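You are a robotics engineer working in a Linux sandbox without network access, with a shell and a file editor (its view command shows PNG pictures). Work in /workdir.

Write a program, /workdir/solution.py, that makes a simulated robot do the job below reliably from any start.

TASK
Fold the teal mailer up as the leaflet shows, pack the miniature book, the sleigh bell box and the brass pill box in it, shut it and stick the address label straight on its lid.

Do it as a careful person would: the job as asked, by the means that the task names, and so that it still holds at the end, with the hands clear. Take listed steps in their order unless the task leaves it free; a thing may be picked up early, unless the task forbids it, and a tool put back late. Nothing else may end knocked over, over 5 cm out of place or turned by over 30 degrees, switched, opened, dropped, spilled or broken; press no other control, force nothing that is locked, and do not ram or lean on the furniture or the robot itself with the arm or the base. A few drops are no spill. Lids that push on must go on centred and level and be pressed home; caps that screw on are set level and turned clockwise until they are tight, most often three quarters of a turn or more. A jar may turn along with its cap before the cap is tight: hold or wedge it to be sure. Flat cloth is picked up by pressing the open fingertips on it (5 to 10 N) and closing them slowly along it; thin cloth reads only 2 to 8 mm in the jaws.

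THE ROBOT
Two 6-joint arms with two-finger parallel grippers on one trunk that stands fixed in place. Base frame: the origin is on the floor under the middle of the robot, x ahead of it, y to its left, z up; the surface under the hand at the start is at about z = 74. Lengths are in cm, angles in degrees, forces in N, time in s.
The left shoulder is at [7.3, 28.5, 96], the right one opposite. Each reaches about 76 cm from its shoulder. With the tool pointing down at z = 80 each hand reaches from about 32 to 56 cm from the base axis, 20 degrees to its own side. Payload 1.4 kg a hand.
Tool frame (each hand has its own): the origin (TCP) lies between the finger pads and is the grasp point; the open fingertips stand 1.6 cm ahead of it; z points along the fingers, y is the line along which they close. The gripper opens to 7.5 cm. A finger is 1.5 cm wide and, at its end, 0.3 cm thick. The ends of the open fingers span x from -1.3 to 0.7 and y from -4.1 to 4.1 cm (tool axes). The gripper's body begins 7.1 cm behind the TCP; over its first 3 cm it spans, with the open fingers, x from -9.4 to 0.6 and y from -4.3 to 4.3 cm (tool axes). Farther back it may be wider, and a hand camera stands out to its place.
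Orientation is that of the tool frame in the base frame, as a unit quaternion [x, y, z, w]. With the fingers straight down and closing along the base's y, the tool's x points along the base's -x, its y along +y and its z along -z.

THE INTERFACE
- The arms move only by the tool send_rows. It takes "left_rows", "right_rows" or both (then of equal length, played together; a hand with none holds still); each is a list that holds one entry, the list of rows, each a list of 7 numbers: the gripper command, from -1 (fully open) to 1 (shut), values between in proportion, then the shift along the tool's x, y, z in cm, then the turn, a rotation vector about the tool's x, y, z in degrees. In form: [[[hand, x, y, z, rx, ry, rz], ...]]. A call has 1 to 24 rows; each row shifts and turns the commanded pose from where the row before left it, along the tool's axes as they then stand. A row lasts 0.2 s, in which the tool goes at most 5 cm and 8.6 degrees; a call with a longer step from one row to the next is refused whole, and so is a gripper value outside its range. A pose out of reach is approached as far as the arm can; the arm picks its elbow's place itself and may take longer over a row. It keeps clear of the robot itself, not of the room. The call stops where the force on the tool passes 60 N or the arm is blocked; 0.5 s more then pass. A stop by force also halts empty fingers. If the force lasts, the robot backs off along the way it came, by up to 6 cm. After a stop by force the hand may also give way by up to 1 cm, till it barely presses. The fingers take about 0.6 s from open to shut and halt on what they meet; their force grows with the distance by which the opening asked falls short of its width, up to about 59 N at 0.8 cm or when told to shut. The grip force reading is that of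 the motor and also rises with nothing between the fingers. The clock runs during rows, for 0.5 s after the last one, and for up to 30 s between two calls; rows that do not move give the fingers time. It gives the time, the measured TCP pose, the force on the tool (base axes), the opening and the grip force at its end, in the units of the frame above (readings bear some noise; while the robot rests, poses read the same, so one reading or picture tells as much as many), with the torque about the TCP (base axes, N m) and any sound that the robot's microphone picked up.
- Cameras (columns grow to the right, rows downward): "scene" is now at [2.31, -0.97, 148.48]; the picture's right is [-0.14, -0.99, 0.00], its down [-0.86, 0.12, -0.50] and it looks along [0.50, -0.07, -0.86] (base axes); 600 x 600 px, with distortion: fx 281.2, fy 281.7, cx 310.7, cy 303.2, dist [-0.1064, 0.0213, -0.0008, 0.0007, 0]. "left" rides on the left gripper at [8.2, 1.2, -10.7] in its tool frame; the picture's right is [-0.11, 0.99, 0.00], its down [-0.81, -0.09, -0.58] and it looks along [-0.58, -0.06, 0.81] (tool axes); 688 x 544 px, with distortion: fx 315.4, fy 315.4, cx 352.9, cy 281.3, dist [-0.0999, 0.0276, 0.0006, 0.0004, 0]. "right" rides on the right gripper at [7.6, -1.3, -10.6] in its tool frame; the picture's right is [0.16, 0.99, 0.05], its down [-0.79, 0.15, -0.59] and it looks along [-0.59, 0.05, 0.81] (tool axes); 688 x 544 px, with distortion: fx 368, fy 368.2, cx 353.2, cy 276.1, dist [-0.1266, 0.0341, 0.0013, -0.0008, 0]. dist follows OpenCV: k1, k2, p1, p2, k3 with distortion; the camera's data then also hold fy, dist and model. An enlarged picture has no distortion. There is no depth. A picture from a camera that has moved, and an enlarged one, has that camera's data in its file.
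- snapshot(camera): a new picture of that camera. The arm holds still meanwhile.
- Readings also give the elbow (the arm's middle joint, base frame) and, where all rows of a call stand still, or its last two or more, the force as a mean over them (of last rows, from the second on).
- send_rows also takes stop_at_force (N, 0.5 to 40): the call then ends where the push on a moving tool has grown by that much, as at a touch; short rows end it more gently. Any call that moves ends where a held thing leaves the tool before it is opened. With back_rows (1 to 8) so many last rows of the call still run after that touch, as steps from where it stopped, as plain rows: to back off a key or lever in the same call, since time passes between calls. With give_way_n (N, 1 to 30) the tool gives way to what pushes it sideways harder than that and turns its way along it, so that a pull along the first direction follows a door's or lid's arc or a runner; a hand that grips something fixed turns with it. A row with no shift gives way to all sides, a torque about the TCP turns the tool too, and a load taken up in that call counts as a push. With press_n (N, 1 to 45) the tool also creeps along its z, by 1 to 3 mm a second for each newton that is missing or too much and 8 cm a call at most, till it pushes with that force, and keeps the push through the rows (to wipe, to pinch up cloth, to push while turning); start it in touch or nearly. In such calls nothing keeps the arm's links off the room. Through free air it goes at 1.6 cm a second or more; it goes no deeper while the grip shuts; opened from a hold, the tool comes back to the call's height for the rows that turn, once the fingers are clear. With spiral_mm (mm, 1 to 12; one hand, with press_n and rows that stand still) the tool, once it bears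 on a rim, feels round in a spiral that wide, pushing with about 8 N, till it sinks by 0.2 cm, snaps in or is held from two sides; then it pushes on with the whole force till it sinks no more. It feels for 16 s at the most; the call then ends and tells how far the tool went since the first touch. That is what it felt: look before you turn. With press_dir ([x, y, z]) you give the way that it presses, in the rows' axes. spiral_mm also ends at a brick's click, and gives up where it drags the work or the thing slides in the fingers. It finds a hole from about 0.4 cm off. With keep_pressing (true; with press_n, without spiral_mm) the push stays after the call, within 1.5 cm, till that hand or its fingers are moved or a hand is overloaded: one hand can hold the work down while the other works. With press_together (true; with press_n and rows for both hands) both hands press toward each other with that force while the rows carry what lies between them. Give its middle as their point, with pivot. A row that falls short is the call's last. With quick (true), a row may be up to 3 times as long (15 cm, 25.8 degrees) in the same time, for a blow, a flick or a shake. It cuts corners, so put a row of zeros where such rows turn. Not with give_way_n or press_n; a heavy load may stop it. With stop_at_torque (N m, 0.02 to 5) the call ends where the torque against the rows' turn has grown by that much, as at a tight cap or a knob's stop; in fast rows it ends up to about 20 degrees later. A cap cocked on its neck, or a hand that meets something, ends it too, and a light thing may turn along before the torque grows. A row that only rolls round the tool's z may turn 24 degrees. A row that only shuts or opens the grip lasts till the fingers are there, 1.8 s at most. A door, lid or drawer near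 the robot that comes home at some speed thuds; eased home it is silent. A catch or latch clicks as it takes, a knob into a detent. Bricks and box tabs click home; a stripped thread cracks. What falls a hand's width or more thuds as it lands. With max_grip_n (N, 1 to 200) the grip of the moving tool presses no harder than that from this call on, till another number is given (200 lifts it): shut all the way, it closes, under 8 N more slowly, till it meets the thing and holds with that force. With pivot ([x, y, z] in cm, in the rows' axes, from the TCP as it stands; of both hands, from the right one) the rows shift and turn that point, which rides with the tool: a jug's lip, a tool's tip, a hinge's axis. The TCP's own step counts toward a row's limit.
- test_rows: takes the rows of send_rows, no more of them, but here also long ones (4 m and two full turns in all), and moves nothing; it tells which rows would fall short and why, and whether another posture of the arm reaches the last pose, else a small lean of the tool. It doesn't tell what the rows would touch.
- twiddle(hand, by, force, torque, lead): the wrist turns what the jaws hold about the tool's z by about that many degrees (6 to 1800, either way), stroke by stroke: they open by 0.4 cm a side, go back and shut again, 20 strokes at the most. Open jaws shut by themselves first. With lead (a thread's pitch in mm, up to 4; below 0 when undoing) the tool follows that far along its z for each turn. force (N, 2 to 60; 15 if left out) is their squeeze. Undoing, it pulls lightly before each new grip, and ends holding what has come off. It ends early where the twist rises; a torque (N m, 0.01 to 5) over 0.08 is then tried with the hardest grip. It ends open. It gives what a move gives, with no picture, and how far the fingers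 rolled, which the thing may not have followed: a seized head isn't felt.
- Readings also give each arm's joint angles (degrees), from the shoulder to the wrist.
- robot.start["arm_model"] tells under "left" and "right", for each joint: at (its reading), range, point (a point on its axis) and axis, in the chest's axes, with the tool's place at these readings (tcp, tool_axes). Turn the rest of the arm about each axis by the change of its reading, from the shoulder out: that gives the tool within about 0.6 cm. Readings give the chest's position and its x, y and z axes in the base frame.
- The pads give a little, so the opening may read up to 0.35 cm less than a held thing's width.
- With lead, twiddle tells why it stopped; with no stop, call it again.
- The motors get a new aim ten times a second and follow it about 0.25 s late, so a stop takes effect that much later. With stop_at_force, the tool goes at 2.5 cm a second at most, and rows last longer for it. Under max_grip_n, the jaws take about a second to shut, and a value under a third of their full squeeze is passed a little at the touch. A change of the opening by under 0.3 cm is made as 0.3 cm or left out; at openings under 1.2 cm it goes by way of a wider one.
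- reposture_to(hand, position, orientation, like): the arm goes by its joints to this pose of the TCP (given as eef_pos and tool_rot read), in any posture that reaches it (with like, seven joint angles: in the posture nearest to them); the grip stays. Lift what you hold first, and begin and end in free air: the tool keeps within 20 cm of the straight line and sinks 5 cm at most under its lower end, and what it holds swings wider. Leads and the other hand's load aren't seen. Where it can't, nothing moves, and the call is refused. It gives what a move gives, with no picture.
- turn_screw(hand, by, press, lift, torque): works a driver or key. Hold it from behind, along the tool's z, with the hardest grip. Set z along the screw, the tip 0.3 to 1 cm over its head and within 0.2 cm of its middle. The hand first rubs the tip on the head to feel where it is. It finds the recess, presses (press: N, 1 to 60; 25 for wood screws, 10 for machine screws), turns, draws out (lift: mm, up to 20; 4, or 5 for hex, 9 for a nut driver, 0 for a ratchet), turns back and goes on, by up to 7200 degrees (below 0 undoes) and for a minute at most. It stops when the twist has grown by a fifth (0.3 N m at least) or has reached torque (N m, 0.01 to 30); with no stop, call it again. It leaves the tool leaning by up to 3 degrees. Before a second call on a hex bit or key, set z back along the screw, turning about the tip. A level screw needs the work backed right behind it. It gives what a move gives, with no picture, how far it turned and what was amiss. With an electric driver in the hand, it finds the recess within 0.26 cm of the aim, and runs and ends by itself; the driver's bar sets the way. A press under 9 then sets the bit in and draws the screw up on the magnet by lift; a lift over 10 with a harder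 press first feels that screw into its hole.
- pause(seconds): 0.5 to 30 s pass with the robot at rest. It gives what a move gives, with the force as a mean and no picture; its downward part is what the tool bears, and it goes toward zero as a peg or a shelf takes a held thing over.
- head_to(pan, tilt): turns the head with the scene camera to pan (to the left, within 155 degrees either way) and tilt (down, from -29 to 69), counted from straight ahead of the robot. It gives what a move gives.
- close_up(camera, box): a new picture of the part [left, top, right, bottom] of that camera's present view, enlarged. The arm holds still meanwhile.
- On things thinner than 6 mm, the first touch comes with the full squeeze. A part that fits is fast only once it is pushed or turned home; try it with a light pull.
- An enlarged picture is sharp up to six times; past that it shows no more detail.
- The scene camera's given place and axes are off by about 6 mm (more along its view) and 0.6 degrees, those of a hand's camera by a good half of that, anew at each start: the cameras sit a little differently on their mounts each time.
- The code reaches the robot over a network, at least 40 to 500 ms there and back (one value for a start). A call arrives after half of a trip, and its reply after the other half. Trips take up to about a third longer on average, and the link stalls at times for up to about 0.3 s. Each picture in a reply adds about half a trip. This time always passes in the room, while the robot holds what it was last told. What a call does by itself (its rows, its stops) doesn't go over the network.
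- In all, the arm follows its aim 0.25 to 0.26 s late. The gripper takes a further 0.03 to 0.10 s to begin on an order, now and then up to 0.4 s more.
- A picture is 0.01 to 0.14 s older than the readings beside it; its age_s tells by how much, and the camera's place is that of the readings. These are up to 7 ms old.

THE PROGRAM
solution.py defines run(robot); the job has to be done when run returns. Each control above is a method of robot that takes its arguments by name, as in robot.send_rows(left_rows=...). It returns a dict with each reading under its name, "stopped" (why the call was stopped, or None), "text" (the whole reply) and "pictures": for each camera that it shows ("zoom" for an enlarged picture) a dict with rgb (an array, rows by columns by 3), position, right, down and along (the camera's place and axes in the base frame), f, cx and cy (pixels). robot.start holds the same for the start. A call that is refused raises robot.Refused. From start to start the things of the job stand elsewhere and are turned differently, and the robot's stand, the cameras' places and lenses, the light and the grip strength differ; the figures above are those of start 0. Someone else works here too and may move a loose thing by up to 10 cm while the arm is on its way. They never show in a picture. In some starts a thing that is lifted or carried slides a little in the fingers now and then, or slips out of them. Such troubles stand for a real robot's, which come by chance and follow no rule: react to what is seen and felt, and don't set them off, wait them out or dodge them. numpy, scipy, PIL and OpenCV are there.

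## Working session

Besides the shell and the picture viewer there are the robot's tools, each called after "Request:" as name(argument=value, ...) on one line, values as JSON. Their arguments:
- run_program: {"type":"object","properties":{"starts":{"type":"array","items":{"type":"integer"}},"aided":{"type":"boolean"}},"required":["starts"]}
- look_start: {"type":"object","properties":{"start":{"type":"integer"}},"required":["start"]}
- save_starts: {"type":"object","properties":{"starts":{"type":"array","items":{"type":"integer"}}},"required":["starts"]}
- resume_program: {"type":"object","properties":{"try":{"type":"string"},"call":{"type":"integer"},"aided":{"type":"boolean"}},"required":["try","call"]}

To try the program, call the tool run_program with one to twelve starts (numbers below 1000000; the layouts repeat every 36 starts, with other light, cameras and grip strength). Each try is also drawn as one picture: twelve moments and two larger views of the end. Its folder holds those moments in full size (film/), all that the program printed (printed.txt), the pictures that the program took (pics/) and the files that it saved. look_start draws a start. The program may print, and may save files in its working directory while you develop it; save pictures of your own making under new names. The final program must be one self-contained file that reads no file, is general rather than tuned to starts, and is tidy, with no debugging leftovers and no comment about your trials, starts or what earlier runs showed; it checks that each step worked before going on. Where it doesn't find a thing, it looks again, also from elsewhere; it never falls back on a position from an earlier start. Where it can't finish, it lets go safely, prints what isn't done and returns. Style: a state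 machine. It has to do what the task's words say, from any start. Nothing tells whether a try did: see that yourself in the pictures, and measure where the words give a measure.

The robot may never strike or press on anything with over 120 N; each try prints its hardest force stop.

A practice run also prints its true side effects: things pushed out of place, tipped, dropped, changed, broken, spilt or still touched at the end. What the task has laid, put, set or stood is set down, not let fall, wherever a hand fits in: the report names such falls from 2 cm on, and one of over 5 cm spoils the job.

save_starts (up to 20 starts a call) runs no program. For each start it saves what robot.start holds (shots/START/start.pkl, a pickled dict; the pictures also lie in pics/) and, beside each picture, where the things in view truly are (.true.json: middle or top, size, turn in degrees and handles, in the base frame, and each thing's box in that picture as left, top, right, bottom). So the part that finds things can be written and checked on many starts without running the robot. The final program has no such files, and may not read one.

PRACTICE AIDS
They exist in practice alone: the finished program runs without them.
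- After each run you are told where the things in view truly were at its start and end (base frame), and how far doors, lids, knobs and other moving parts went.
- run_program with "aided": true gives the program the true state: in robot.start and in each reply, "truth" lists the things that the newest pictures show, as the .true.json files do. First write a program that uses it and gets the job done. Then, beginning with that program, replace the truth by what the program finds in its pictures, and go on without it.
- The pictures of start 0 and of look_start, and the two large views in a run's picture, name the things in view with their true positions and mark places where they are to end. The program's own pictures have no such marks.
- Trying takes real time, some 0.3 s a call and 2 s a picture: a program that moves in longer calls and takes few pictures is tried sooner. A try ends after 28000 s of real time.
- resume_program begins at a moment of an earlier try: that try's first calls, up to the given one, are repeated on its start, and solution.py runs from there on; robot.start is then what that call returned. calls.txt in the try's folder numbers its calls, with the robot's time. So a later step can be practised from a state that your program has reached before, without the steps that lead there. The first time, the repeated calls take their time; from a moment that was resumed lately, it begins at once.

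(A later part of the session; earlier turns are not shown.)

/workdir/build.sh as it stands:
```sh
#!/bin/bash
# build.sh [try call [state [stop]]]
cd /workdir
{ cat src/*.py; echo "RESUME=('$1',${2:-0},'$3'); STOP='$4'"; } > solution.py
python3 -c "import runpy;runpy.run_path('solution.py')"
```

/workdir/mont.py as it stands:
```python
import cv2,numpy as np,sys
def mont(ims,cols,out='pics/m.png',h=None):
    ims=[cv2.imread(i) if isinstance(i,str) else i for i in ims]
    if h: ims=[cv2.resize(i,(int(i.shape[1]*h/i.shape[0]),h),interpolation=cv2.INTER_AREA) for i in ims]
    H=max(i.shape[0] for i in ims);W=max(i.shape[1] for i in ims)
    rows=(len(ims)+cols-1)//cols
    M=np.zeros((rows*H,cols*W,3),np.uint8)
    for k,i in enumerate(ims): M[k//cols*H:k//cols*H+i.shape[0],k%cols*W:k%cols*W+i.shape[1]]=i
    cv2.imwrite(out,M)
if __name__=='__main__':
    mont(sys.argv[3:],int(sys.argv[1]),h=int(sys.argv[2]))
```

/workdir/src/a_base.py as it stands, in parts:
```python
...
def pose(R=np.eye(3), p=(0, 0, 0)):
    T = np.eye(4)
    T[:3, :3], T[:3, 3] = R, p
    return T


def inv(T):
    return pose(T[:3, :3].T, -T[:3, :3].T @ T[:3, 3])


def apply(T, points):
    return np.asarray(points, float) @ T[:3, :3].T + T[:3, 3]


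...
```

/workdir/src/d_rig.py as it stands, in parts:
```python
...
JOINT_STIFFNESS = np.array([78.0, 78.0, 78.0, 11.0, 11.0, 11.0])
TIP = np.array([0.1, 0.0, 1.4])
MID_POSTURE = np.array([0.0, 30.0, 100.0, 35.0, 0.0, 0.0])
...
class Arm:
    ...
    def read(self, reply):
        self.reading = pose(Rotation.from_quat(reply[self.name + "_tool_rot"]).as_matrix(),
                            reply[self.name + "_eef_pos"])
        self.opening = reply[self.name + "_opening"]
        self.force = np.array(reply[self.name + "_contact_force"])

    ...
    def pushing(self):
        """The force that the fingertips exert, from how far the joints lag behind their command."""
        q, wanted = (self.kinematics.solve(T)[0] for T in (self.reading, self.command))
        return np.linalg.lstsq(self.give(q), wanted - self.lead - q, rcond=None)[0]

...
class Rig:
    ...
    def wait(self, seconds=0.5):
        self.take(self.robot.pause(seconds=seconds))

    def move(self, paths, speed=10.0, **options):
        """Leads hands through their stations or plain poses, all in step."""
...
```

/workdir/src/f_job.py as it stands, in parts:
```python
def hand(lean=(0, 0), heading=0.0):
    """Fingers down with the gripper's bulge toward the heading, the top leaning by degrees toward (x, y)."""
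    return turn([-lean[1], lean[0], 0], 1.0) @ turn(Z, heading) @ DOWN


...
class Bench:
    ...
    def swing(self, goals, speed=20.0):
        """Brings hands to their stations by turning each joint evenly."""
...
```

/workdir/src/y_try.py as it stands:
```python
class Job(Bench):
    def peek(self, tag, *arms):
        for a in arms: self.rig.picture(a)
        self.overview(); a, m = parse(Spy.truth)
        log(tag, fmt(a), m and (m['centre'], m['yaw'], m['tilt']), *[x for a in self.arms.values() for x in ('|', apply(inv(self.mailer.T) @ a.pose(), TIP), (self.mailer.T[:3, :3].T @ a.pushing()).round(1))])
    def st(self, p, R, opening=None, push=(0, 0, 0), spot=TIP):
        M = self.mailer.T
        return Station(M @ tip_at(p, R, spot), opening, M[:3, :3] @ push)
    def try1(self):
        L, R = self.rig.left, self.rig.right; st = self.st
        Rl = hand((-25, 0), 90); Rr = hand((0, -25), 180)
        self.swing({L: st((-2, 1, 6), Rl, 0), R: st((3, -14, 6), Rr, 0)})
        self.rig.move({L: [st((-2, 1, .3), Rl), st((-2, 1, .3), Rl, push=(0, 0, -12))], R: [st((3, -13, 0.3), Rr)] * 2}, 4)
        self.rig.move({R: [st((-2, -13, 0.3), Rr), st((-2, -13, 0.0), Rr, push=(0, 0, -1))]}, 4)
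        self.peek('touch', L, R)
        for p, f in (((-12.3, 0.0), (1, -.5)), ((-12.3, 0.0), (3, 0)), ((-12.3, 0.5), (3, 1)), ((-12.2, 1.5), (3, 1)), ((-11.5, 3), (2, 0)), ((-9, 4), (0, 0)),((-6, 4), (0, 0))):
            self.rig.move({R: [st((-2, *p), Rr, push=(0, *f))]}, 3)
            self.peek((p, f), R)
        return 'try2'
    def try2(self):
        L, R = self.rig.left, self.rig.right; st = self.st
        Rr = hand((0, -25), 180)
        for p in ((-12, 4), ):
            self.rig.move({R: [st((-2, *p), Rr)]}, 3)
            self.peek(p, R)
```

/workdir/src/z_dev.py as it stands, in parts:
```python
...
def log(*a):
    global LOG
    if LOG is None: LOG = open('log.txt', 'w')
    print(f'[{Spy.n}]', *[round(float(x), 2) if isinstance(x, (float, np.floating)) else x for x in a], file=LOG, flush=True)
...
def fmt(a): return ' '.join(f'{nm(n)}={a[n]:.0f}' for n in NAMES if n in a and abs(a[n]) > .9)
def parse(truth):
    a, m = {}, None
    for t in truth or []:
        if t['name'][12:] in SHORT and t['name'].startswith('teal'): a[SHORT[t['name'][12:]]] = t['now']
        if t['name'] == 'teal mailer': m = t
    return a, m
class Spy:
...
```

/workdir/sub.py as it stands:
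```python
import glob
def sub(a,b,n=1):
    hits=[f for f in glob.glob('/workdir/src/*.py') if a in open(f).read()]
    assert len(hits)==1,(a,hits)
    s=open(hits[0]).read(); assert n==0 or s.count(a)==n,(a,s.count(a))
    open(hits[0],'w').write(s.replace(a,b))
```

Request:
resume_program(try="010_start15", call=68, aided=true)

```text
start 15: the program ran to its end; ended at 122 s after 22 calls; force stops 0; side effects: order box is still touched; picture: runs/013_start15/film.png
truly, at the start (base frame, cm): teal mailer middle [42.3, 0.6, 74.4], turned -102.0 degrees; miniature book middle [30.2, -32.8, 75.7], turned 15.0 degrees; teal mailer inside top [42.7, 0.6, 74.5], turned -102.0 degrees; sleigh bell box middle [31.5, -45.4, 75.8], turned -6.0 degrees; brass pill box middle [34.5, -39.5, 75.7], turned -63.0 degrees; address label middle [44.6, 35.9, 81.7], turned -89.0 degrees; order tray middle [32.0, -39.6, 74.9], turned -169.0 degrees; teal mailer right inner wall middle [38.1, -18.8, 74.4], turned to 0.0 degrees (shut 90.0, open 0.0); label feeder middle [48.3, 35.9, 78.0], turned -89.0 degrees; teal mailer right wall top middle [38.8, -15.5, 74.4], turned to 0.0 degrees (shut 90.0, open 0.0); teal mailer right front ear middle [31.0, -9.3, 74.4], turned to -0.0 degrees (shut 90.0, open 0.0); teal mailer right outer wall middle [39.6, -12.1, 74.4], turned to -0.0 degrees (shut 90.0, open 0.0); teal mailer left inner wall middle [46.5, 20.1, 74.4], turned to 0.0 degrees (shut 90.0, open 0.0); teal mailer right back ear middle [48.5, -13.1, 74.4], turned to 0.0 degrees (shut 90.0, open 0.0); teal mailer left front ear middle [36.2, 14.4, 74.4], turned to -0.0 degrees (shut 90.0, open 0.0); mailing carton left flap middle [62.1, 33.3, 83.6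], turned to 7.0 degrees (shut -90.0, open 60.0)
truly, at the end (base frame, cm): teal mailer middle [42.4, 0.7, 74.4], turned -102.0 degrees; miniature book middle [30.2, -32.8, 75.7], turned 15.0 degrees; teal mailer inside top [42.8, 0.6, 74.5], turned -102.0 degrees; sleigh bell box middle [31.5, -45.4, 75.8], turned -6.0 degrees; brass pill box middle [34.5, -39.5, 75.7], turned -63.0 degrees; teal mailer front wall middle [33.6, 2.6, 74.4], turned to 0.0 degrees (shut 90.0, open 0.0); teal mailer back wall middle [51.3, -1.3, 74.4], turned to 0.0 degrees (shut 90.0, open 0.0); teal mailer left outer wall middle [45.1, 13.4, 74.4], turned to 0.0 degrees (shut 90.0, open 0.0); teal mailer left front ear middle [36.2, 14.4, 74.4], turned to 0.0 degrees (shut 90.0, open 0.0); teal mailer left back ear middle [53.7, 10.6, 74.4], turned to 0.0 degrees (shut 90.0, open 0.0); teal mailer left wall top middle [45.9, 16.8, 74.4], turned to -0.0 degrees (shut 90.0, open 0.0); teal mailer right front ear middle [31.1, -9.3, 74.4], turned to 0.0 degrees (shut 90.0, open 0.0); teal mailer right outer wall middle [39.7, -12.1, 74.4], turned to 0.0 degrees (shut 90.0, open 0.0); teal mailer right back ear middle [48.6, -13.1, 74.4], turned to 0.0 degrees (shut 90.0, open 0.0); teal mailer left inner wall middle [46.6, 20.1, 74.4], turned to -0.0 degrees (shut 90.0, open 0.0); teal mailer lid middle [59.9, -3.1, 74.4], turned to -0.0 degrees (shut 90.0, open 0.0)
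truly, parts that move: teal mailer right inner wall turns from 90 (shut) to 0 (open) degrees: 0 at the start, 0 to 0 on the way, 0 at the end; teal mailer right wall top turns from 90 (shut) to 0 (open) degrees: 0 at the start, 0 to 0 on the way, 0 at the end; teal mailer right front ear turns from 90 (shut) to 0 (open) degrees: -0 at the start, -0 to -0 on the way, 0 at the end; teal mailer right outer wall turns from 90 (shut) to 0 (open) degrees: -0 at the start, -0 to -0 on the way, 0 at the end; teal mailer left inner wall turns from 90 (shut) to 0 (open) degrees: 0 at the start, 0 to 0 on the way, -0 at the end; teal mailer right back ear turns from 90 (shut) to 0 (open) degrees: 0 at the start, 0 to 0 on the way, 0 at the end; teal mailer left front ear turns from 90 (shut) to 0 (open) degrees: -0 at the start, -0 to -0 on the way, 0 at the end; mailing carton left flap turns from -90 (shut) to 60 (open) degrees: 7 at the start, 7 to 7 on the way, 7 at the end
```

```bash
cd /workdir && ./lg
```

```text
08:35:41
runs/013_start15
[68] STATE try1 cpu 0.29
[74] touch  ([42.3, 0.6, 74.4], -102.0, 0) | [-2.1   0.73  0.01] [ -0.2   0.  -11.2] | [ -1.72 -12.78   0.14] [-0.1  0.  -1.4]
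[77] ((-12.3, 0.0), (1, -0.5))  ([42.3, 0.6, 74.4], -102.0, 0) | [-2.09  0.75  0.05] [ -0.2   0.1 -11.4] | [ -1.93 -12.53   0.13] [-0.3  1.2 -1.1]
[80] ((-12.3, 0.0), (3, 0))  ([42.3, 0.6, 74.4], -102.0, 0) | [-2.09  0.76  0.04] [ -0.2   0.1 -11.3] | [ -1.92 -12.38   0.16] [-0.2  3.2 -0.8]
[83] ((-12.3, 0.5), (3, 1))  ([42.4, 0.7, 74.4], -102.0, 0) | [-2.08  0.81  0.  ] [ -0.4  -0.1 -11.1] | [ -2.05 -10.89   1.1 ] [-0.   0.1  0.7]
[86] ((-12.2, 1.5), (3, 1))  ([42.4, 0.7, 74.4], -102.0, 0) | [-2.09  0.81  0.  ] [ -0.3  -0.1 -11.1] | [ -2.06 -10.79   2.16] [0.2 0.  0.6]
[89] ((-11.5, 3), (2, 0))  ([42.4, 0.7, 74.4], -102.0, 0) | [-2.08  0.81  0.  ] [ -0.4  -0.1 -11.1] | [ -2.03 -10.49   3.27] [-0.1 -0.4  0.1]
[90] TEXT ['right hand out of reach, approached as far as the arm can: row 4 (row 4: the arm would meet the other arm; short by 0.3 cm and 0.0 degrees)']
[90] Traceback (most recent call last):
  File "solution.py", line 805, in run
    state = getattr(job, state)()
  File "solution.py", line 734, in try1
    self.rig.move({R: [st((-2, *p), Rr, push=(0, *f))]}, 3)
  File "solution.py", line 339, in move
    return self.follow({arm: track[1:] for arm, track in tracks.items()}, options)
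  File "solution.py", line 356, in follow
    raise Trouble(f"a move was cut short ({reply['stopped']})")
<run_path>.Trouble: a move was cut short (None)
```

```bash
cd /workdir && python3 mont.py 3 430 runs/013_start15/p079_r.jpg runs/013_start15/p082_r.jpg runs/013_start15/p072_l.jpg && ls runs/013_start15/film
```

```text
00_98s.png
01_98s.png
02_106s.png
03_106s.png
04_106s.png
05_111s.png
06_111s.png
07_118s.png
08_118s.png
09_118s.png
10_122s.png
11_122s.png
```

View /workdir/pics/m.png

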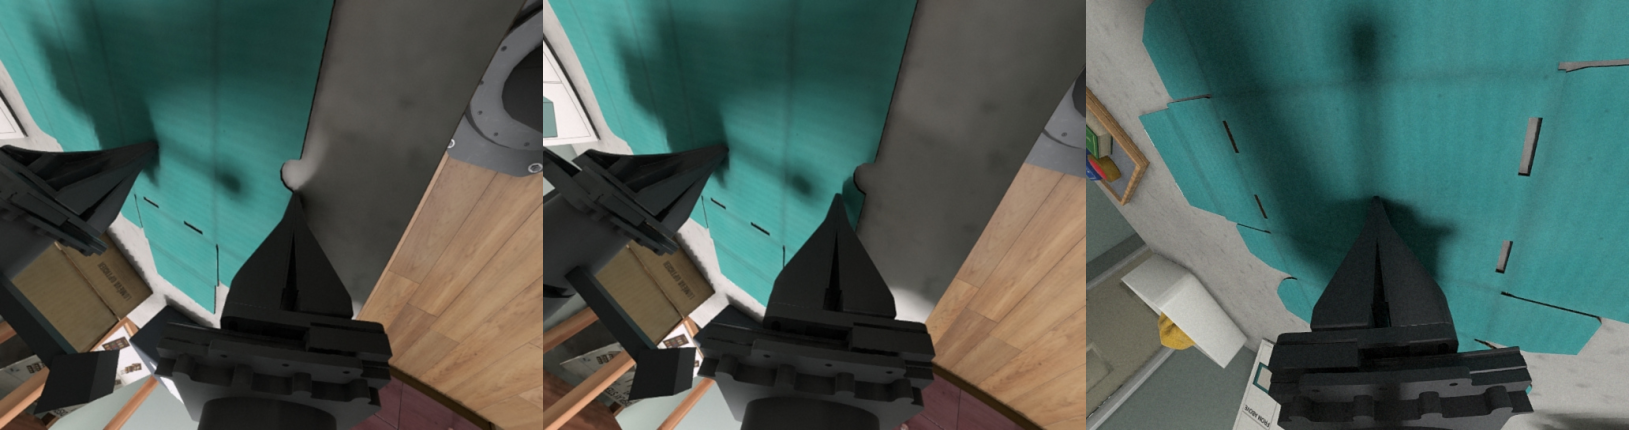

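View /workdir/runs/013_start15/film.png

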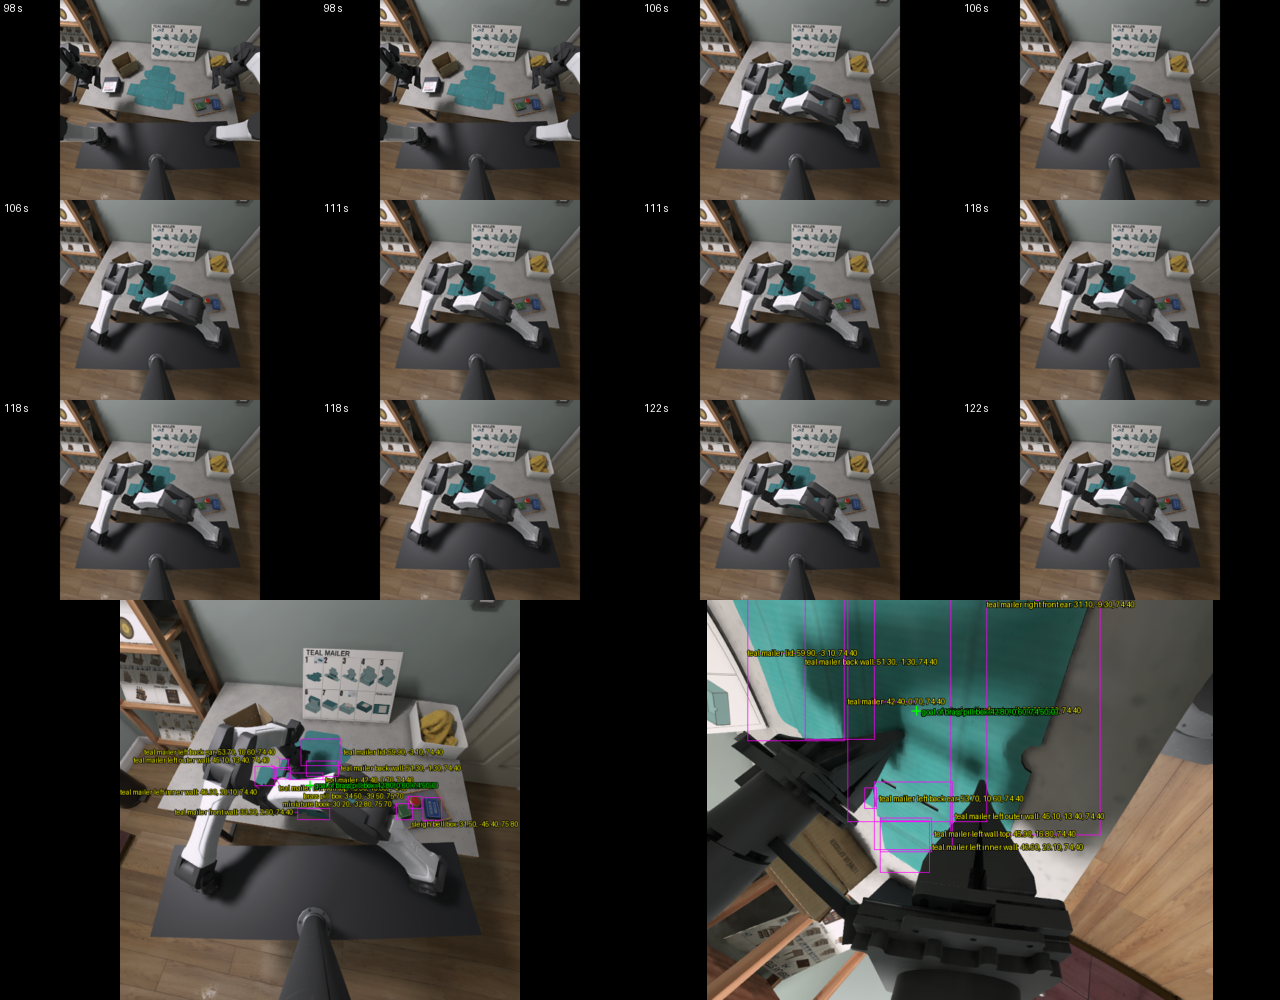

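```bash
cd /workdir && cat > e.py <<'EOF'
s=open('src/y_try.py').read()
s=s[:s.index('    def try1')]+'''    def try1(self):
        L, R = self.rig.left, self.rig.right; st = self.st
        Rl = hand((-25, 0), 90)
        self.swing({L: st((-2, 0, 6), Rl, 0)})
        self.rig.move({L: [st((-2, 0, .2), Rl), st((-2, 0, .2), Rl, push=(0, 0, -18))]}, 4)
        for lean, F in ((20, 4), (40, 4), (40, 7), (20, 7)):
            Rr = hand((lean, 0), 90); w = 3.0
            spot = TIP + np.sign(Rr[0, 1]) * Y * w / 2
            S = lambda u, z, fu=0, fz=0: st((u, 0, z), Rr, w, (fu, 0, fz), spot)
            self.swing({R: S(24, 4)})
            self.rig.move({R: [S(23.6, .3), S(23.6, 0.0, 0, -1), S(22.8, 0, -1, -1), S(22.8, 0, -F, -1)]}, 3)
            self.peek(('touch', lean, F), R)
            for z in (0.2, .5, 1, 2):
                self.rig.move({R: [S(22.8, z, -F, 0.3)]}, 1)
                self.peek(z)
            a, m = parse(Spy.truth)
            if fmt(a): return 'try2'
            self.rig.move({R: [S(22.8, 3)]})
'''
open('src/y_try.py','w').write(s)
EOF
python3 e.py; ./build.sh 010_start15 68 try1 try2
```

```text
(no output)
```

Request:
resume_program(try="010_start15", call=68, aided=true)

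```text
start 15: the program ran to its end; ended at 122 s after 15 calls; force stops 0; side effects: order box is still touched; order box right inner is still touched; picture: runs/014_start15/film.png
truly, at the start (base frame, cm): teal mailer middle [42.3, 0.6, 74.4], turned -102.0 degrees; miniature book middle [30.2, -32.8, 75.7], turned 15.0 degrees; teal mailer inside top [42.7, 0.6, 74.5], turned -102.0 degrees; sleigh bell box middle [31.5, -45.4, 75.8], turned -6.0 degrees; brass pill box middle [34.5, -39.5, 75.7], turned -63.0 degrees; address label middle [44.6, 35.9, 81.7], turned -89.0 degrees; order tray middle [32.0, -39.6, 74.9], turned -169.0 degrees; teal mailer right inner wall middle [38.1, -18.8, 74.4], turned to 0.0 degrees (shut 90.0, open 0.0); label feeder middle [48.3, 35.9, 78.0], turned -89.0 degrees; teal mailer right wall top middle [38.8, -15.5, 74.4], turned to 0.0 degrees (shut 90.0, open 0.0); teal mailer right front ear middle [31.0, -9.3, 74.4], turned to -0.0 degrees (shut 90.0, open 0.0); teal mailer right outer wall middle [39.6, -12.1, 74.4], turned to -0.0 degrees (shut 90.0, open 0.0); teal mailer left inner wall middle [46.5, 20.1, 74.4], turned to 0.0 degrees (shut 90.0, open 0.0); teal mailer right back ear middle [48.5, -13.1, 74.4], turned to 0.0 degrees (shut 90.0, open 0.0); teal mailer left front ear middle [36.2, 14.4, 74.4], turned to -0.0 degrees (shut 90.0, open 0.0); mailing carton left flap middle [62.1, 33.3, 83.6], turned to 7.0 degrees (shut -90.0, open 60.0)
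truly, at the end (base frame, cm): teal mailer middle [42.3, 0.7, 74.4], turned -102.0 degrees; miniature book middle [30.2, -32.8, 75.7], turned 15.0 degrees; teal mailer inside top [42.7, 0.6, 74.5], turned -102.0 degrees; sleigh bell box middle [31.5, -45.4, 75.8], turned -6.0 degrees; brass pill box middle [34.5, -39.5, 75.7], turned -63.0 degrees; address label middle [44.6, 35.9, 81.7], turned -89.0 degrees; teal mailer right inner wall middle [38.1, -18.6, 75.7], turned to 3.2 degrees (shut 90.0, open 0.0); teal mailer right wall top middle [38.9, -15.4, 75.0], turned to 3.5 degrees (shut 90.0, open 0.0); teal mailer front wall middle [33.5, 2.6, 74.4], turned to 0.0 degrees (shut 90.0, open 0.0); teal mailer right outer wall middle [39.6, -12.0, 74.7], turned to 5.1 degrees (shut 90.0, open 0.0); teal mailer back wall middle [51.2, -1.2, 74.4], turned to 0.0 degrees (shut 90.0, open 0.0); teal mailer left outer wall middle [45.1, 13.4, 74.4], turned to 0.0 degrees (shut 90.0, open 0.0); teal mailer left front ear middle [36.2, 14.5, 74.4], turned to 0.0 degrees (shut 90.0, open 0.0); teal mailer left back ear middle [53.6, 10.7, 74.4], turned to 0.0 degrees (shut 90.0, open 0.0); teal mailer right front ear middle [31.1, -9.2, 74.4], turned to 0.0 degrees (shut 90.0, open 0.0); teal mailer right back ear middle [48.5, -13.0, 74.4], turned to 0.0 degrees (shut 90.0, open 0.0)
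truly, parts that move: teal mailer right inner wall turns from 90 (shut) to 0 (open) degrees: 0 at the start, 0 to 3.2 on the way, 3.2 at the end; teal mailer right wall top turns from 90 (shut) to 0 (open) degrees: 0 at the start, 0 to 3.5 on the way, 3.5 at the end; teal mailer right front ear turns from 90 (shut) to 0 (open) degrees: -0 at the start, -0 to -0 on the way, 0 at the end; teal mailer right outer wall turns from 90 (shut) to 0 (open) degrees: -0 at the start, -0 to 5.1 on the way, 5.1 at the end; teal mailer left inner wall turns from 90 (shut) to 0 (open) degrees: 0 at the start, 0 to 0 on the way, -0 at the end; teal mailer right back ear turns from 90 (shut) to 0 (open) degrees: 0 at the start, 0 to 0 on the way, 0 at the end; teal mailer left front ear turns from 90 (shut) to 0 (open) degrees: -0 at the start, -0 to -0 on the way, 0 at the end; mailing carton left flap turns from -90 (shut) to 60 (open) degrees: 7 at the start, 7 to 7 on the way, 7 at the end
```

```bash
cd /workdir && ./lg
```

```text
08:37:12
runs/014_start15
[68] STATE try1 cpu 0.29
[74] ('touch', 20, 4)  ([42.3, 0.7, 74.4], -102.0, 0) | [-2.24 -0.3  -0.11] [  0.1   0.1 -17.4] | [21.34  0.08  0.72] [-4.7  0.2 -2.5]
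[76] 0.2  ([42.3, 0.7, 74.4], -102.0, 0) | [-2.24 -0.3  -0.11] [  0.1   0.1 -17.4] | [21.32  0.06  0.76] [-4.5  0.3 -0.3]
[78] 0.5 Or=1 ([42.3, 0.7, 74.4], -102.0, 0) | [-2.24 -0.3  -0.11] [  0.1   0.1 -17.4] | [21.33  0.08  1.03] [-4.3  0.2 -0.1]
[80] 1 Or=2 Tr=1 Ir=1 ([42.3, 0.7, 74.4], -102.0, 0) | [-2.24 -0.3  -0.11] [  0.1   0.1 -17.4] | [21.33  0.06  1.55] [-4.1  0.   0.1]
[82] 2 Or=5 Tr=4 Ir=3 ([42.3, 0.7, 74.4], -102.0, 0) | [-2.24 -0.3  -0.11] [  0.1   0.1 -17.4] | [21.21  0.06  2.62] [-4.   0.1 -0.1]
[83] END try2
```

```bash
cd /workdir && cat > e.py <<'EOF'
s=open('src/y_try.py').read()
s=s[:s.index('    def try1')]+'''    def try1(self):
        L, R = self.rig.left, self.rig.right; st = self.st
        Rl = hand((-35, 10), 90)
        self.swing({L: st((-5, 3, 6), Rl, 0)})
        self.rig.move({L: [st((-5, 3, .2), Rl), st((-5, 3, .2), Rl, push=(0, 0, -22))]}, 4)
        F = 4
        Rr = hand((10, -20), 180); w = 5.0
        spot = TIP - np.sign(Rr[1, 1]) * Y * w / 2
        S = lambda v, z, fv=0, fz=0, u=-3: st((u, v, z), Rr, w, (0, fv, fz), spot)
        self.swing({R: S(-14, 4)})
        self.rig.move({R: [S(-13, .3), S(-13, 0.0, 0, -1), S(-12.14, 0, 1, -1), S(-12.14, 0, F, -1)]}, 3)
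        self.peek('touch', R)
        for v, z in ((-12.14, .5), (-12, 1.5), (-11.5, 2.7)):
            self.rig.move({R: [S(v, z, F, 0.3 + z * .5)]}, 1)
            self.peek(z)
        def P(a, u=4): return S(-5.9 - 4.5 * np.cos(np.radians(a)), .15 + 4.5 * np.sin(np.radians(a)), u=u)
        self.rig.move({R: [S(-10.6, 3.5, u=-3), P(55, -3)]}, 2); self.peek(55, R)
        for a in (70, 90, 120, 150):
            self.rig.move({R: [P(b) for b in range(60, a + 1, 10)]}, 3); self.peek(('at', a), R)
            T = R.aim
            self.rig.move({R: [P(b) for b in range(a, 80, -10)] + [S(-10, 7, u=4)]}, 3); self.peek('free', R)
            self.rig.wait(5); self.peek('later')
            self.rig.move({R: [S(-13, 7, u=4), S(-13, 3, u=4), S(-11, 3, u=4)]}, 6)
'''
open('src/y_try.py','w').write(s)
EOF
python3 e.py; ./build.sh 010_start15 68 try1 try2
```

```text
(no output)
```

Request:
resume_program(try="010_start15", call=68, aided=true)

```text
start 15: the program ran to its end; ended at 110 s after 3 calls; force stops 0; side effects: order box is still touched; picture: runs/015_start15/film.png
truly, at the start (base frame, cm): teal mailer middle [42.3, 0.6, 74.4], turned -102.0 degrees; miniature book middle [30.2, -32.8, 75.7], turned 15.0 degrees; teal mailer inside top [42.7, 0.6, 74.5], turned -102.0 degrees; sleigh bell box middle [31.5, -45.4, 75.8], turned -6.0 degrees; brass pill box middle [34.5, -39.5, 75.7], turned -63.0 degrees; address label middle [44.6, 35.9, 81.7], turned -89.0 degrees; order tray middle [32.0, -39.6, 74.9], turned -169.0 degrees; teal mailer right inner wall middle [38.1, -18.8, 74.4], turned to 0.0 degrees (shut 90.0, open 0.0); label feeder middle [48.3, 35.9, 78.0], turned -89.0 degrees; teal mailer right wall top middle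 [38.8, -15.5, 74.4], turned to 0.0 degrees (shut 90.0, open 0.0); teal mailer right front ear middle [31.0, -9.3, 74.4], turned to -0.0 degrees (shut 90.0, open 0.0); teal mailer right outer wall middle [39.6, -12.1, 74.4], turned to -0.0 degrees (shut 90.0, open 0.0); teal mailer left inner wall middle [46.5, 20.1, 74.4], turned to 0.0 degrees (shut 90.0, open 0.0); teal mailer right back ear middle [48.5, -13.1, 74.4], turned to 0.0 degrees (shut 90.0, open 0.0); teal mailer left front ear middle [36.2, 14.4, 74.4], turned to -0.0 degrees (shut 90.0, open 0.0); mailing carton left flap middle [62.1, 33.3, 83.6], turned to 7.0 degrees (shut -90.0, open 60.0)
truly, at the end (base frame, cm): teal mailer middle [42.3, 0.6, 74.4], turned -102.0 degrees; teal mailer inside top [42.7, 0.5, 74.5], turned -102.0 degrees; address label middle [44.6, 35.9, 81.7], turned -89.0 degrees; teal mailer left outer wall middle [45.1, 13.3, 74.4], turned to 0.0 degrees (shut 90.0, open 0.0); teal mailer back wall middle [51.2, -1.3, 74.4], turned to 0.0 degrees (shut 90.0, open 0.0); teal mailer left back ear middle [53.6, 10.6, 74.4], turned to 0.0 degrees (shut 90.0, open 0.0); teal mailer front wall middle [33.5, 2.5, 74.4], turned to 0.0 degrees (shut 90.0, open 0.0); teal mailer left wall top middle [45.8, 16.7, 74.4], turned to -0.0 degrees (shut 90.0, open 0.0); teal mailer left front ear middle [36.2, 14.3, 74.4], turned to 0.0 degrees (shut 90.0, open 0.0); teal mailer right front ear middle [31.0, -9.3, 74.4], turned to -0.0 degrees (shut 90.0, open 0.0); teal mailer left inner wall middle [46.5, 20.1, 74.4], turned to -0.0 degrees (shut 90.0, open 0.0); teal mailer right outer wall middle [39.6, -12.1, 74.4], turned to -0.0 degrees (shut 90.0, open 0.0); teal mailer left lid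 wing middle [62.3, 7.6, 74.4], turned to 0.0 degrees (shut 90.0, open 0.0); teal mailer lid middle [59.9, -3.2, 74.4], turned to -0.0 degrees (shut 90.0, open 0.0); teal mailer right wall top middle [38.8, -15.5, 74.4], turned to -0.0 degrees (shut 90.0, open 0.0); teal mailer right back ear middle [48.5, -13.1, 74.4], turned to 0.0 degrees (shut 90.0, open 0.0)
truly, parts that move: teal mailer right inner wall turns from 90 (shut) to 0 (open) degrees: 0 at the start, 0 to 0 on the way, 0 at the end; teal mailer right wall top turns from 90 (shut) to 0 (open) degrees: 0 at the start, 0 to 0 on the way, -0 at the end; teal mailer right front ear turns from 90 (shut) to 0 (open) degrees: -0 at the start, -0 to -0 on the way, -0 at the end; teal mailer right outer wall turns from 90 (shut) to 0 (open) degrees: -0 at the start, -0 to -0 on the way, -0 at the end; teal mailer left inner wall turns from 90 (shut) to 0 (open) degrees: 0 at the start, 0 to 0 on the way, -0 at the end; teal mailer right back ear turns from 90 (shut) to 0 (open) degrees: 0 at the start, 0 to 0 on the way, 0 at the end; teal mailer left front ear turns from 90 (shut) to 0 (open) degrees: -0 at the start, -0 to -0 on the way, 0 at the end; mailing carton left flap turns from -90 (shut) to 60 (open) degrees: 7 at the start, 7 to 7 on the way, 7 at the end
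```

```bash
cd /workdir && ./lg
```

```text
08:38:08
runs/015_start15
[68] STATE try1 cpu 0.36
[71] TEXT ['right hand out of reach, approached as far as the arm can: row 13 (row 13: the arm would meet the other arm; short by 1.9 cm and 3.0 degrees)']
[71] Traceback (most recent call last):
  File "solution.py", line 811, in run
    state = getattr(job, state)()
  File "solution.py", line 735, in try1
    self.swing({R: S(-14, 4)})
  File "solution.py", line 645, in swing
    self.rig.follow({arm: [Station(arm.at(q), grip, np.zeros(3)) for q in np.linspace(start, end, rows + 1)[1:]]
                     for arm, (start, end, grip) in ways.items()}, {})
  File "solution.py", line 356, in follow
    raise Trouble(f"a move was cut short ({reply['stopped']})")
<run_path>.Trouble: a move was cut short (None)
```

```bash
cd /workdir && cat > e.py <<'EOF'
s=open('src/y_try.py').read()
s=s[:s.index('    def try1')]+'''    def try1(self):
        L, R = self.rig.left, self.rig.right; st = self.st
        Rl = hand((-35, 0), 90)
        self.swing({L: st((-7, -9, 6), Rl, 0)})
        self.rig.move({L: [st((-7, -9, .2), Rl), st((-7, -9, .2), Rl, push=(0, 0, -15))]}, 4)
        F = 4
        Rr = hand((20, 0), 90); w = 5.0
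        spot = TIP + np.sign(Rr[0, 1]) * Y * w / 2
        S = lambda u, z, fv=0, fz=0: st((u, -8.5, z), Rr, w, (-fv, 0, fz), spot)
        self.swing({R: S(16, 4)})
        self.rig.move({R: [S(15.8, .3), S(15.8, 0.0, 0, -1), S(14.9, 0, 1, -1), S(14.9, 0, F, -1)]}, 3)
        self.peek('touch', R)
        for v, z in ((14.9, .5), (14.7, 1.5), (14.1, 2.7), (13, 4)):
            self.rig.move({R: [S(v, z, F * (v - 9.5) / 5.4, 0.3 + z * F / 5.4)]}, 1)
            self.peek(z)
        self.rig.move({R: [S(13, 4)]}, 1); self.peek('slack', R)
        def P(a): return S(9.5 + 4 * np.cos(np.radians(a)), .15 + 4 * np.sin(np.radians(a)))
        for a in (50, 70, 90, 120, 150):
            self.rig.move({R: [P(b) for b in range(30, a + 1, 10)]}, 3); self.peek(('at', a), R)
            self.rig.move({R: [P(b) for b in range(a, 10, -10)]}, 3); self.peek('free', R)
        self.rig.wait(25); self.peek('later')
'''
open('src/y_try.py','w').write(s)
EOF
python3 e.py; ./build.sh 010_start15 68 try1 try2
```

```text
(no output)
```

Request:
resume_program(try="010_start15", call=68, aided=true)

```text
start 15: the program ran to its end; ended at 204 s after 52 calls; force stops 0; side effects: order box front is still touched; picture: runs/016_start15/film.png
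truly, at the start (base frame, cm): teal mailer middle [42.3, 0.6, 74.4], turned -102.0 degrees; miniature book middle [30.2, -32.8, 75.7], turned 15.0 degrees; teal mailer inside top [42.7, 0.6, 74.5], turned -102.0 degrees; sleigh bell box middle [31.5, -45.4, 75.8], turned -6.0 degrees; brass pill box middle [34.5, -39.5, 75.7], turned -63.0 degrees; address label middle [44.6, 35.9, 81.7], turned -89.0 degrees; order tray middle [32.0, -39.6, 74.9], turned -169.0 degrees; teal mailer right inner wall middle [38.1, -18.8, 74.4], turned to 0.0 degrees (shut 90.0, open 0.0); label feeder middle [48.3, 35.9, 78.0], turned -89.0 degrees; teal mailer right wall top middle [38.8, -15.5, 74.4], turned to 0.0 degrees (shut 90.0, open 0.0); teal mailer right front ear middle [31.0, -9.3, 74.4], turned to -0.0 degrees (shut 90.0, open 0.0); teal mailer right outer wall middle [39.6, -12.1, 74.4], turned to -0.0 degrees (shut 90.0, open 0.0); teal mailer left inner wall middle [46.5, 20.1, 74.4], turned to 0.0 degrees (shut 90.0, open 0.0); teal mailer right back ear middle [48.5, -13.1, 74.4], turned to 0.0 degrees (shut 90.0, open 0.0); teal mailer left front ear middle [36.2, 14.4, 74.4], turned to -0.0 degrees (shut 90.0, open 0.0); mailing carton left flap middle [62.1, 33.3, 83.6], turned to 7.0 degrees (shut -90.0, open 60.0)
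truly, at the end (base frame, cm): teal mailer middle [42.3, 0.7, 74.4], turned -102.0 degrees; miniature book middle [30.2, -32.8, 75.7], turned 15.0 degrees; teal mailer inside top [42.7, 0.6, 74.6], turned -102.0 degrees; sleigh bell box middle [31.5, -45.4, 75.8], turned -6.0 degrees; brass pill box middle [34.5, -39.5, 75.7], turned -63.0 degrees; address label middle [44.6, 35.9, 81.7], turned -89.0 degrees; teal mailer right front ear middle [31.1, -9.2, 74.4], turned to -0.0 degrees (shut 90.0, open 0.0); teal mailer left front ear middle [36.2, 14.4, 74.4], turned to 0.0 degrees (shut 90.0, open 0.0); teal mailer front wall middle [33.5, 2.6, 74.4], turned to -0.0 degrees (shut 90.0, open 0.0); teal mailer right outer wall middle [39.6, -12.0, 74.4], turned to -0.0 degrees (shut 90.0, open 0.0); teal mailer right wall top middle [38.9, -15.4, 74.4], turned to 0.0 degrees (shut 90.0, open 0.0); teal mailer left outer wall middle [45.1, 13.4, 74.4], turned to 0.0 degrees (shut 90.0, open 0.0); teal mailer right inner wall middle [38.1, -18.7, 74.4], turned to 0.0 degrees (shut 90.0, open 0.0); teal mailer left wall top middle [45.8, 16.8, 74.4], turned to -0.0 degrees (shut 90.0, open 0.0); teal mailer left inner wall middle [46.5, 20.2, 74.4], turned to -0.0 degrees (shut 90.0, open 0.0); teal mailer right back ear middle [48.5, -13.0, 74.4], turned to -0.0 degrees (shut 90.0, open 0.0)
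truly, parts that move: teal mailer right inner wall turns from 90 (shut) to 0 (open) degrees: 0 at the start, 0 to 0 on the way, 0 at the end; teal mailer right wall top turns from 90 (shut) to 0 (open) degrees: 0 at the start, 0 to 0 on the way, 0 at the end; teal mailer right front ear turns from 90 (shut) to 0 (open) degrees: -0 at the start, -0 to -0 on the way, -0 at the end; teal mailer right outer wall turns from 90 (shut) to 0 (open) degrees: -0 at the start, -0 to -0 on the way, -0 at the end; teal mailer left inner wall turns from 90 (shut) to 0 (open) degrees: 0 at the start, 0 to 0 on the way, -0 at the end; teal mailer right back ear turns from 90 (shut) to 0 (open) degrees: 0 at the start, 0 to 0 on the way, -0 at the end; teal mailer left front ear turns from 90 (shut) to 0 (open) degrees: -0 at the start, -0 to -0 on the way, 0 at the end; mailing carton left flap turns from -90 (shut) to 60 (open) degrees: 7 at the start, 7 to 7 on the way, 7 at the end
```

```bash
cd /workdir && ./lg
```

```text
08:41:16
runs/016_start15
[68] STATE try1 cpu 0.3
[74] touch  ([42.3, 0.7, 74.4], -102.0, 0) | [-7.12 -9.4  -0.08] [ -0.4   0.1 -13.9] | [12.31 -8.4   1.18] [-5.   0.  -3.2]
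[76] 0.5  ([42.3, 0.7, 74.4], -102.0, 0) | [-7.11 -9.4  -0.08] [ -0.4   0.1 -13.8] | [10.79 -7.9   2.21] [-1.  -0.1  0.3]
[78] 1.5  ([42.3, 0.7, 74.4], -102.0, 0) | [-7.11 -9.4  -0.08] [ -0.4   0.1 -13.8] | [10.12 -7.58  3.54] [-0.4 -0.3  0.5]
[80] 2.7  ([42.3, 0.7, 74.4], -102.0, 0) | [-7.11 -9.4  -0.08] [ -0.4   0.1 -13.8] | [ 9.78 -7.67  4.7 ] [-0.1 -0.3  0.9]
[82] 4  ([42.3, 0.7, 74.4], -102.0, 0) | [-7.11 -9.4  -0.08] [ -0.4   0.1 -13.8] | [ 8.86 -7.89  6.18] [-0.1 -0.1  0.2]
[85] slack  ([42.3, 0.7, 74.4], -102.0, 0) | [-7.11 -9.4  -0.08] [ -0.4   0.1 -13.8] | [10.3  -8.27  5.35] [-0.6 -0.5 -2.1]
[88] ('at', 50)  ([42.3, 0.7, 74.4], -102.0, 0) | [-7.11 -9.4  -0.08] [ -0.4   0.1 -13.8] | [ 9.71 -8.34  4.02] [-0.1  0.1 -0.1]
[91] free  ([42.3, 0.7, 74.4], -102.0, 0) | [-7.11 -9.4  -0.08] [ -0.4   0.1 -13.8] | [10.78 -8.72  2.31] [ 0.  -0.   0.5]
[94] ('at', 70)  ([42.3, 0.7, 74.4], -102.0, 0) | [-7.11 -9.4  -0.08] [ -0.4   0.1 -13.8] | [ 8.56 -8.24  4.94] [-0.1 -0.2 -0.8]
[97] free  ([42.3, 0.7, 74.4], -102.0, 0) | [-7.11 -9.4  -0.08] [ -0.4   0.1 -13.8] | [10.95 -8.79  2.33] [ 0.  -0.1  0.2]
[100] ('at', 90)  ([42.3, 0.7, 74.4], -102.0, 0) | [-7.11 -9.4  -0.08] [ -0.4   0.1 -13.8] | [ 7.29 -8.33  4.89] [ 0.5 -0.   0.7]
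[103] free  ([42.3, 0.7, 74.4], -102.0, 0) | [-7.11 -9.4  -0.08] [ -0.4   0.1 -13.8] | [10.86 -8.61  2.34] [ 0.1 -0.   0.1]
[106] ('at', 120)  ([42.3, 0.7, 74.4], -102.0, 0) | [-7.11 -9.4  -0.08] [ -0.4   0.1 -13.8] | [ 5.39 -8.33  4.47] [-0.2 -0.  -0.3]
[109] free  ([42.3, 0.7, 74.4], -102.0, 0) | [-7.12 -9.4  -0.08] [ -0.4   0.1 -13.9] | [10.9  -8.61  2.38] [-0.5  0.  -0.7]
[113] ('at', 150)  ([42.3, 0.7, 74.4], -102.0, 0) | [-7.11 -9.4  -0.08] [ -0.4   0.1 -13.8] | [ 3.93 -8.33  3.07] [-0.4  0.1 -0.8]
[117] free  ([42.3, 0.7, 74.4], -102.0, 0) | [-7.11 -9.4  -0.08] [ -0.4   0.1 -13.8] | [10.94 -8.72  2.24] [ 0.3 -0.1  0.9]
[119] later  ([42.3, 0.7, 74.4], -102.0, 0) | [-7.11 -9.4  -0.08] [ -0.4   0.1 -13.8] | [10.96 -8.75  2.22] [ 0.2 -0.1  1. ]
[120] END None
```

```bash
cd /workdir && python3 - <<'EOF'
import cv2,numpy as np
a=[cv2.resize(cv2.imread(f)[150:400,180:520],None,fx=2.2,fy=2.2,interpolation=cv2.INTER_CUBIC) for f in ('runs/016_start15/p072_r.jpg','runs/014_start15/p072_r.jpg')]
cv2.imwrite('pics/m.png',np.hstack(a))
EOF
```

```text
[ WARN:0@0.009] global loadsave.cpp:275 findDecoder imread_('runs/016_start15/p072_r.jpg'): can't open/read file: check file path/integrity
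Traceback (most recent call last):
  File "<stdin>", line 2, in <module>
TypeError: 'NoneType' object is not subscriptable
```

View /workdir/pics/m.png

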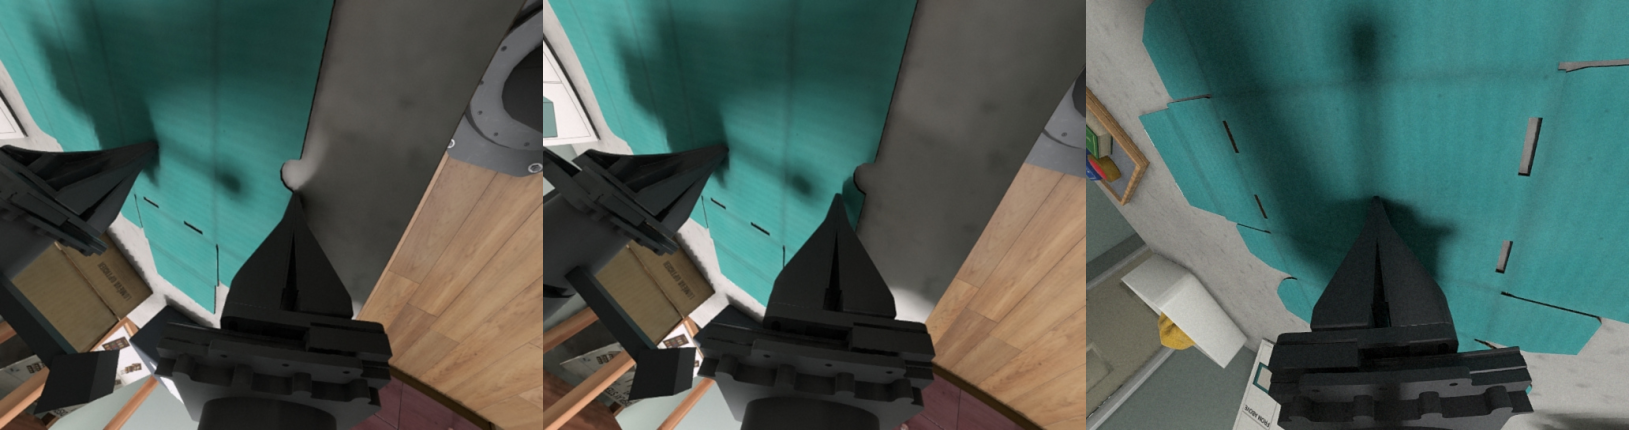

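```bash
cd /workdir && ls runs/016_start15 | head -8; python3 - <<'EOF'
import cv2,numpy as np,glob
a=[cv2.resize(cv2.imread(sorted(glob.glob(f+'/p*_r.jpg'))[0])[130:380,180:560],None,fx=1.8,fy=1.8,interpolation=cv2.INTER_CUBIC) for f in ('runs/016_start15','runs/014_start15')]
cv2.imwrite('pics/m.png',np.hstack(a))
EOF
```

```text
calls.txt
ck120.pkl
film
film.png
log.txt
p073_r.jpg
p073_r.pk
p074_s.jpg
```

View /workdir/pics/m.png

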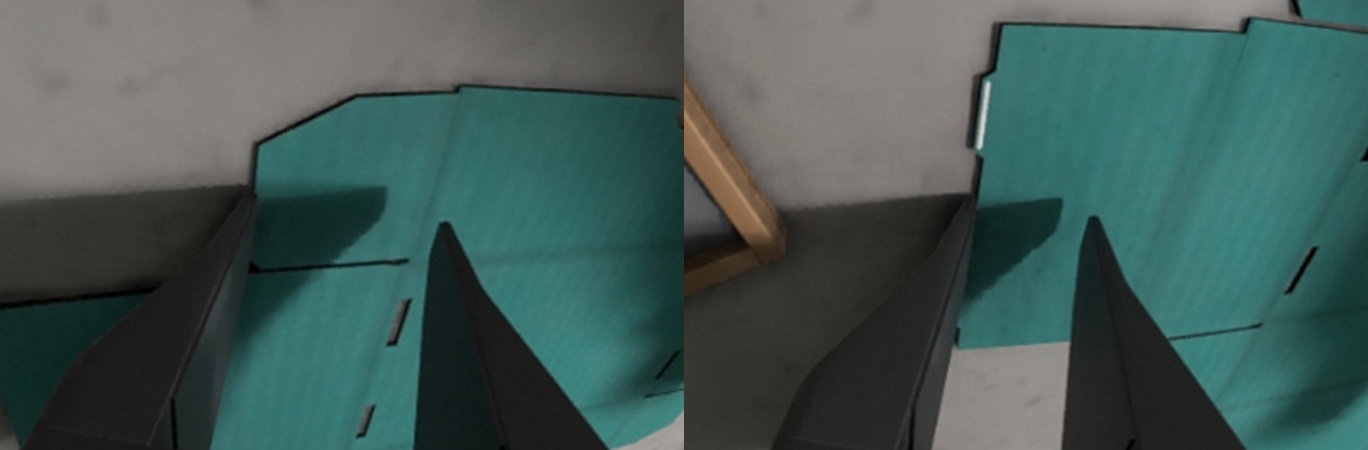

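```bash
cd /workdir && cat > e.py <<'EOF'
from sub import sub
sub('TIP = np.array([0.1, 0.0, 1.4])','TIP = np.array([0.1, 0.0, 1.6])')
s=open('src/y_try.py').read()
s=s[:s.index('    def try1')]+'''    def try1(self):
        L, R = self.rig.left, self.rig.right; st = self.st; M = self.mailer.T
        Rl = hand((-35, 0), 90)
        self.swing({L: st((-7, -9, 6), Rl, 0)})
        self.rig.move({L: [st((-7, -9, .2), Rl), st((-7, -9, -.2), Rl, push=(0, 0, -18))]}, 4)
        for lean in (8, 15, 25, 40, 55):
          for F in (2, 4):
            Rr = hand((lean, 0), 90); w = 6.0
            spot = TIP + np.sign(Rr[0, 1]) * Y * w / 2
            S = lambda u, z, fv=0, fz=0: st((u, -8.5, z), Rr, w, (-fv, 0, fz), spot)
            where = lambda: (apply(inv(M) @ R.pose(), spot)[[0, 2]], (M[:3, :3].T @ R.pushing())[[0, 2]].round(1))
            self.swing({R: S(16, 2)})
            self.rig.move({R: [S(15.8, .3), S(15.8, 0.0, 0, -1), S(14.9, 0, 1, -1), S(14.9, 0, F, -1)]}, 3)
            out = [*where()]
            for z in (.2, .5, 1.0):
                self.rig.move({R: [S(14.9, z, F, 0)]}, .7); out += where()
            log(lean, F, *out)
            self.rig.move({R: [S(16, 1)]}, 3)
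        self.peek('later')
'''
open('src/y_try.py','w').write(s)
EOF
python3 e.py; ./build.sh 010_start15 68 try1 try2
```

```text
(no output)
```

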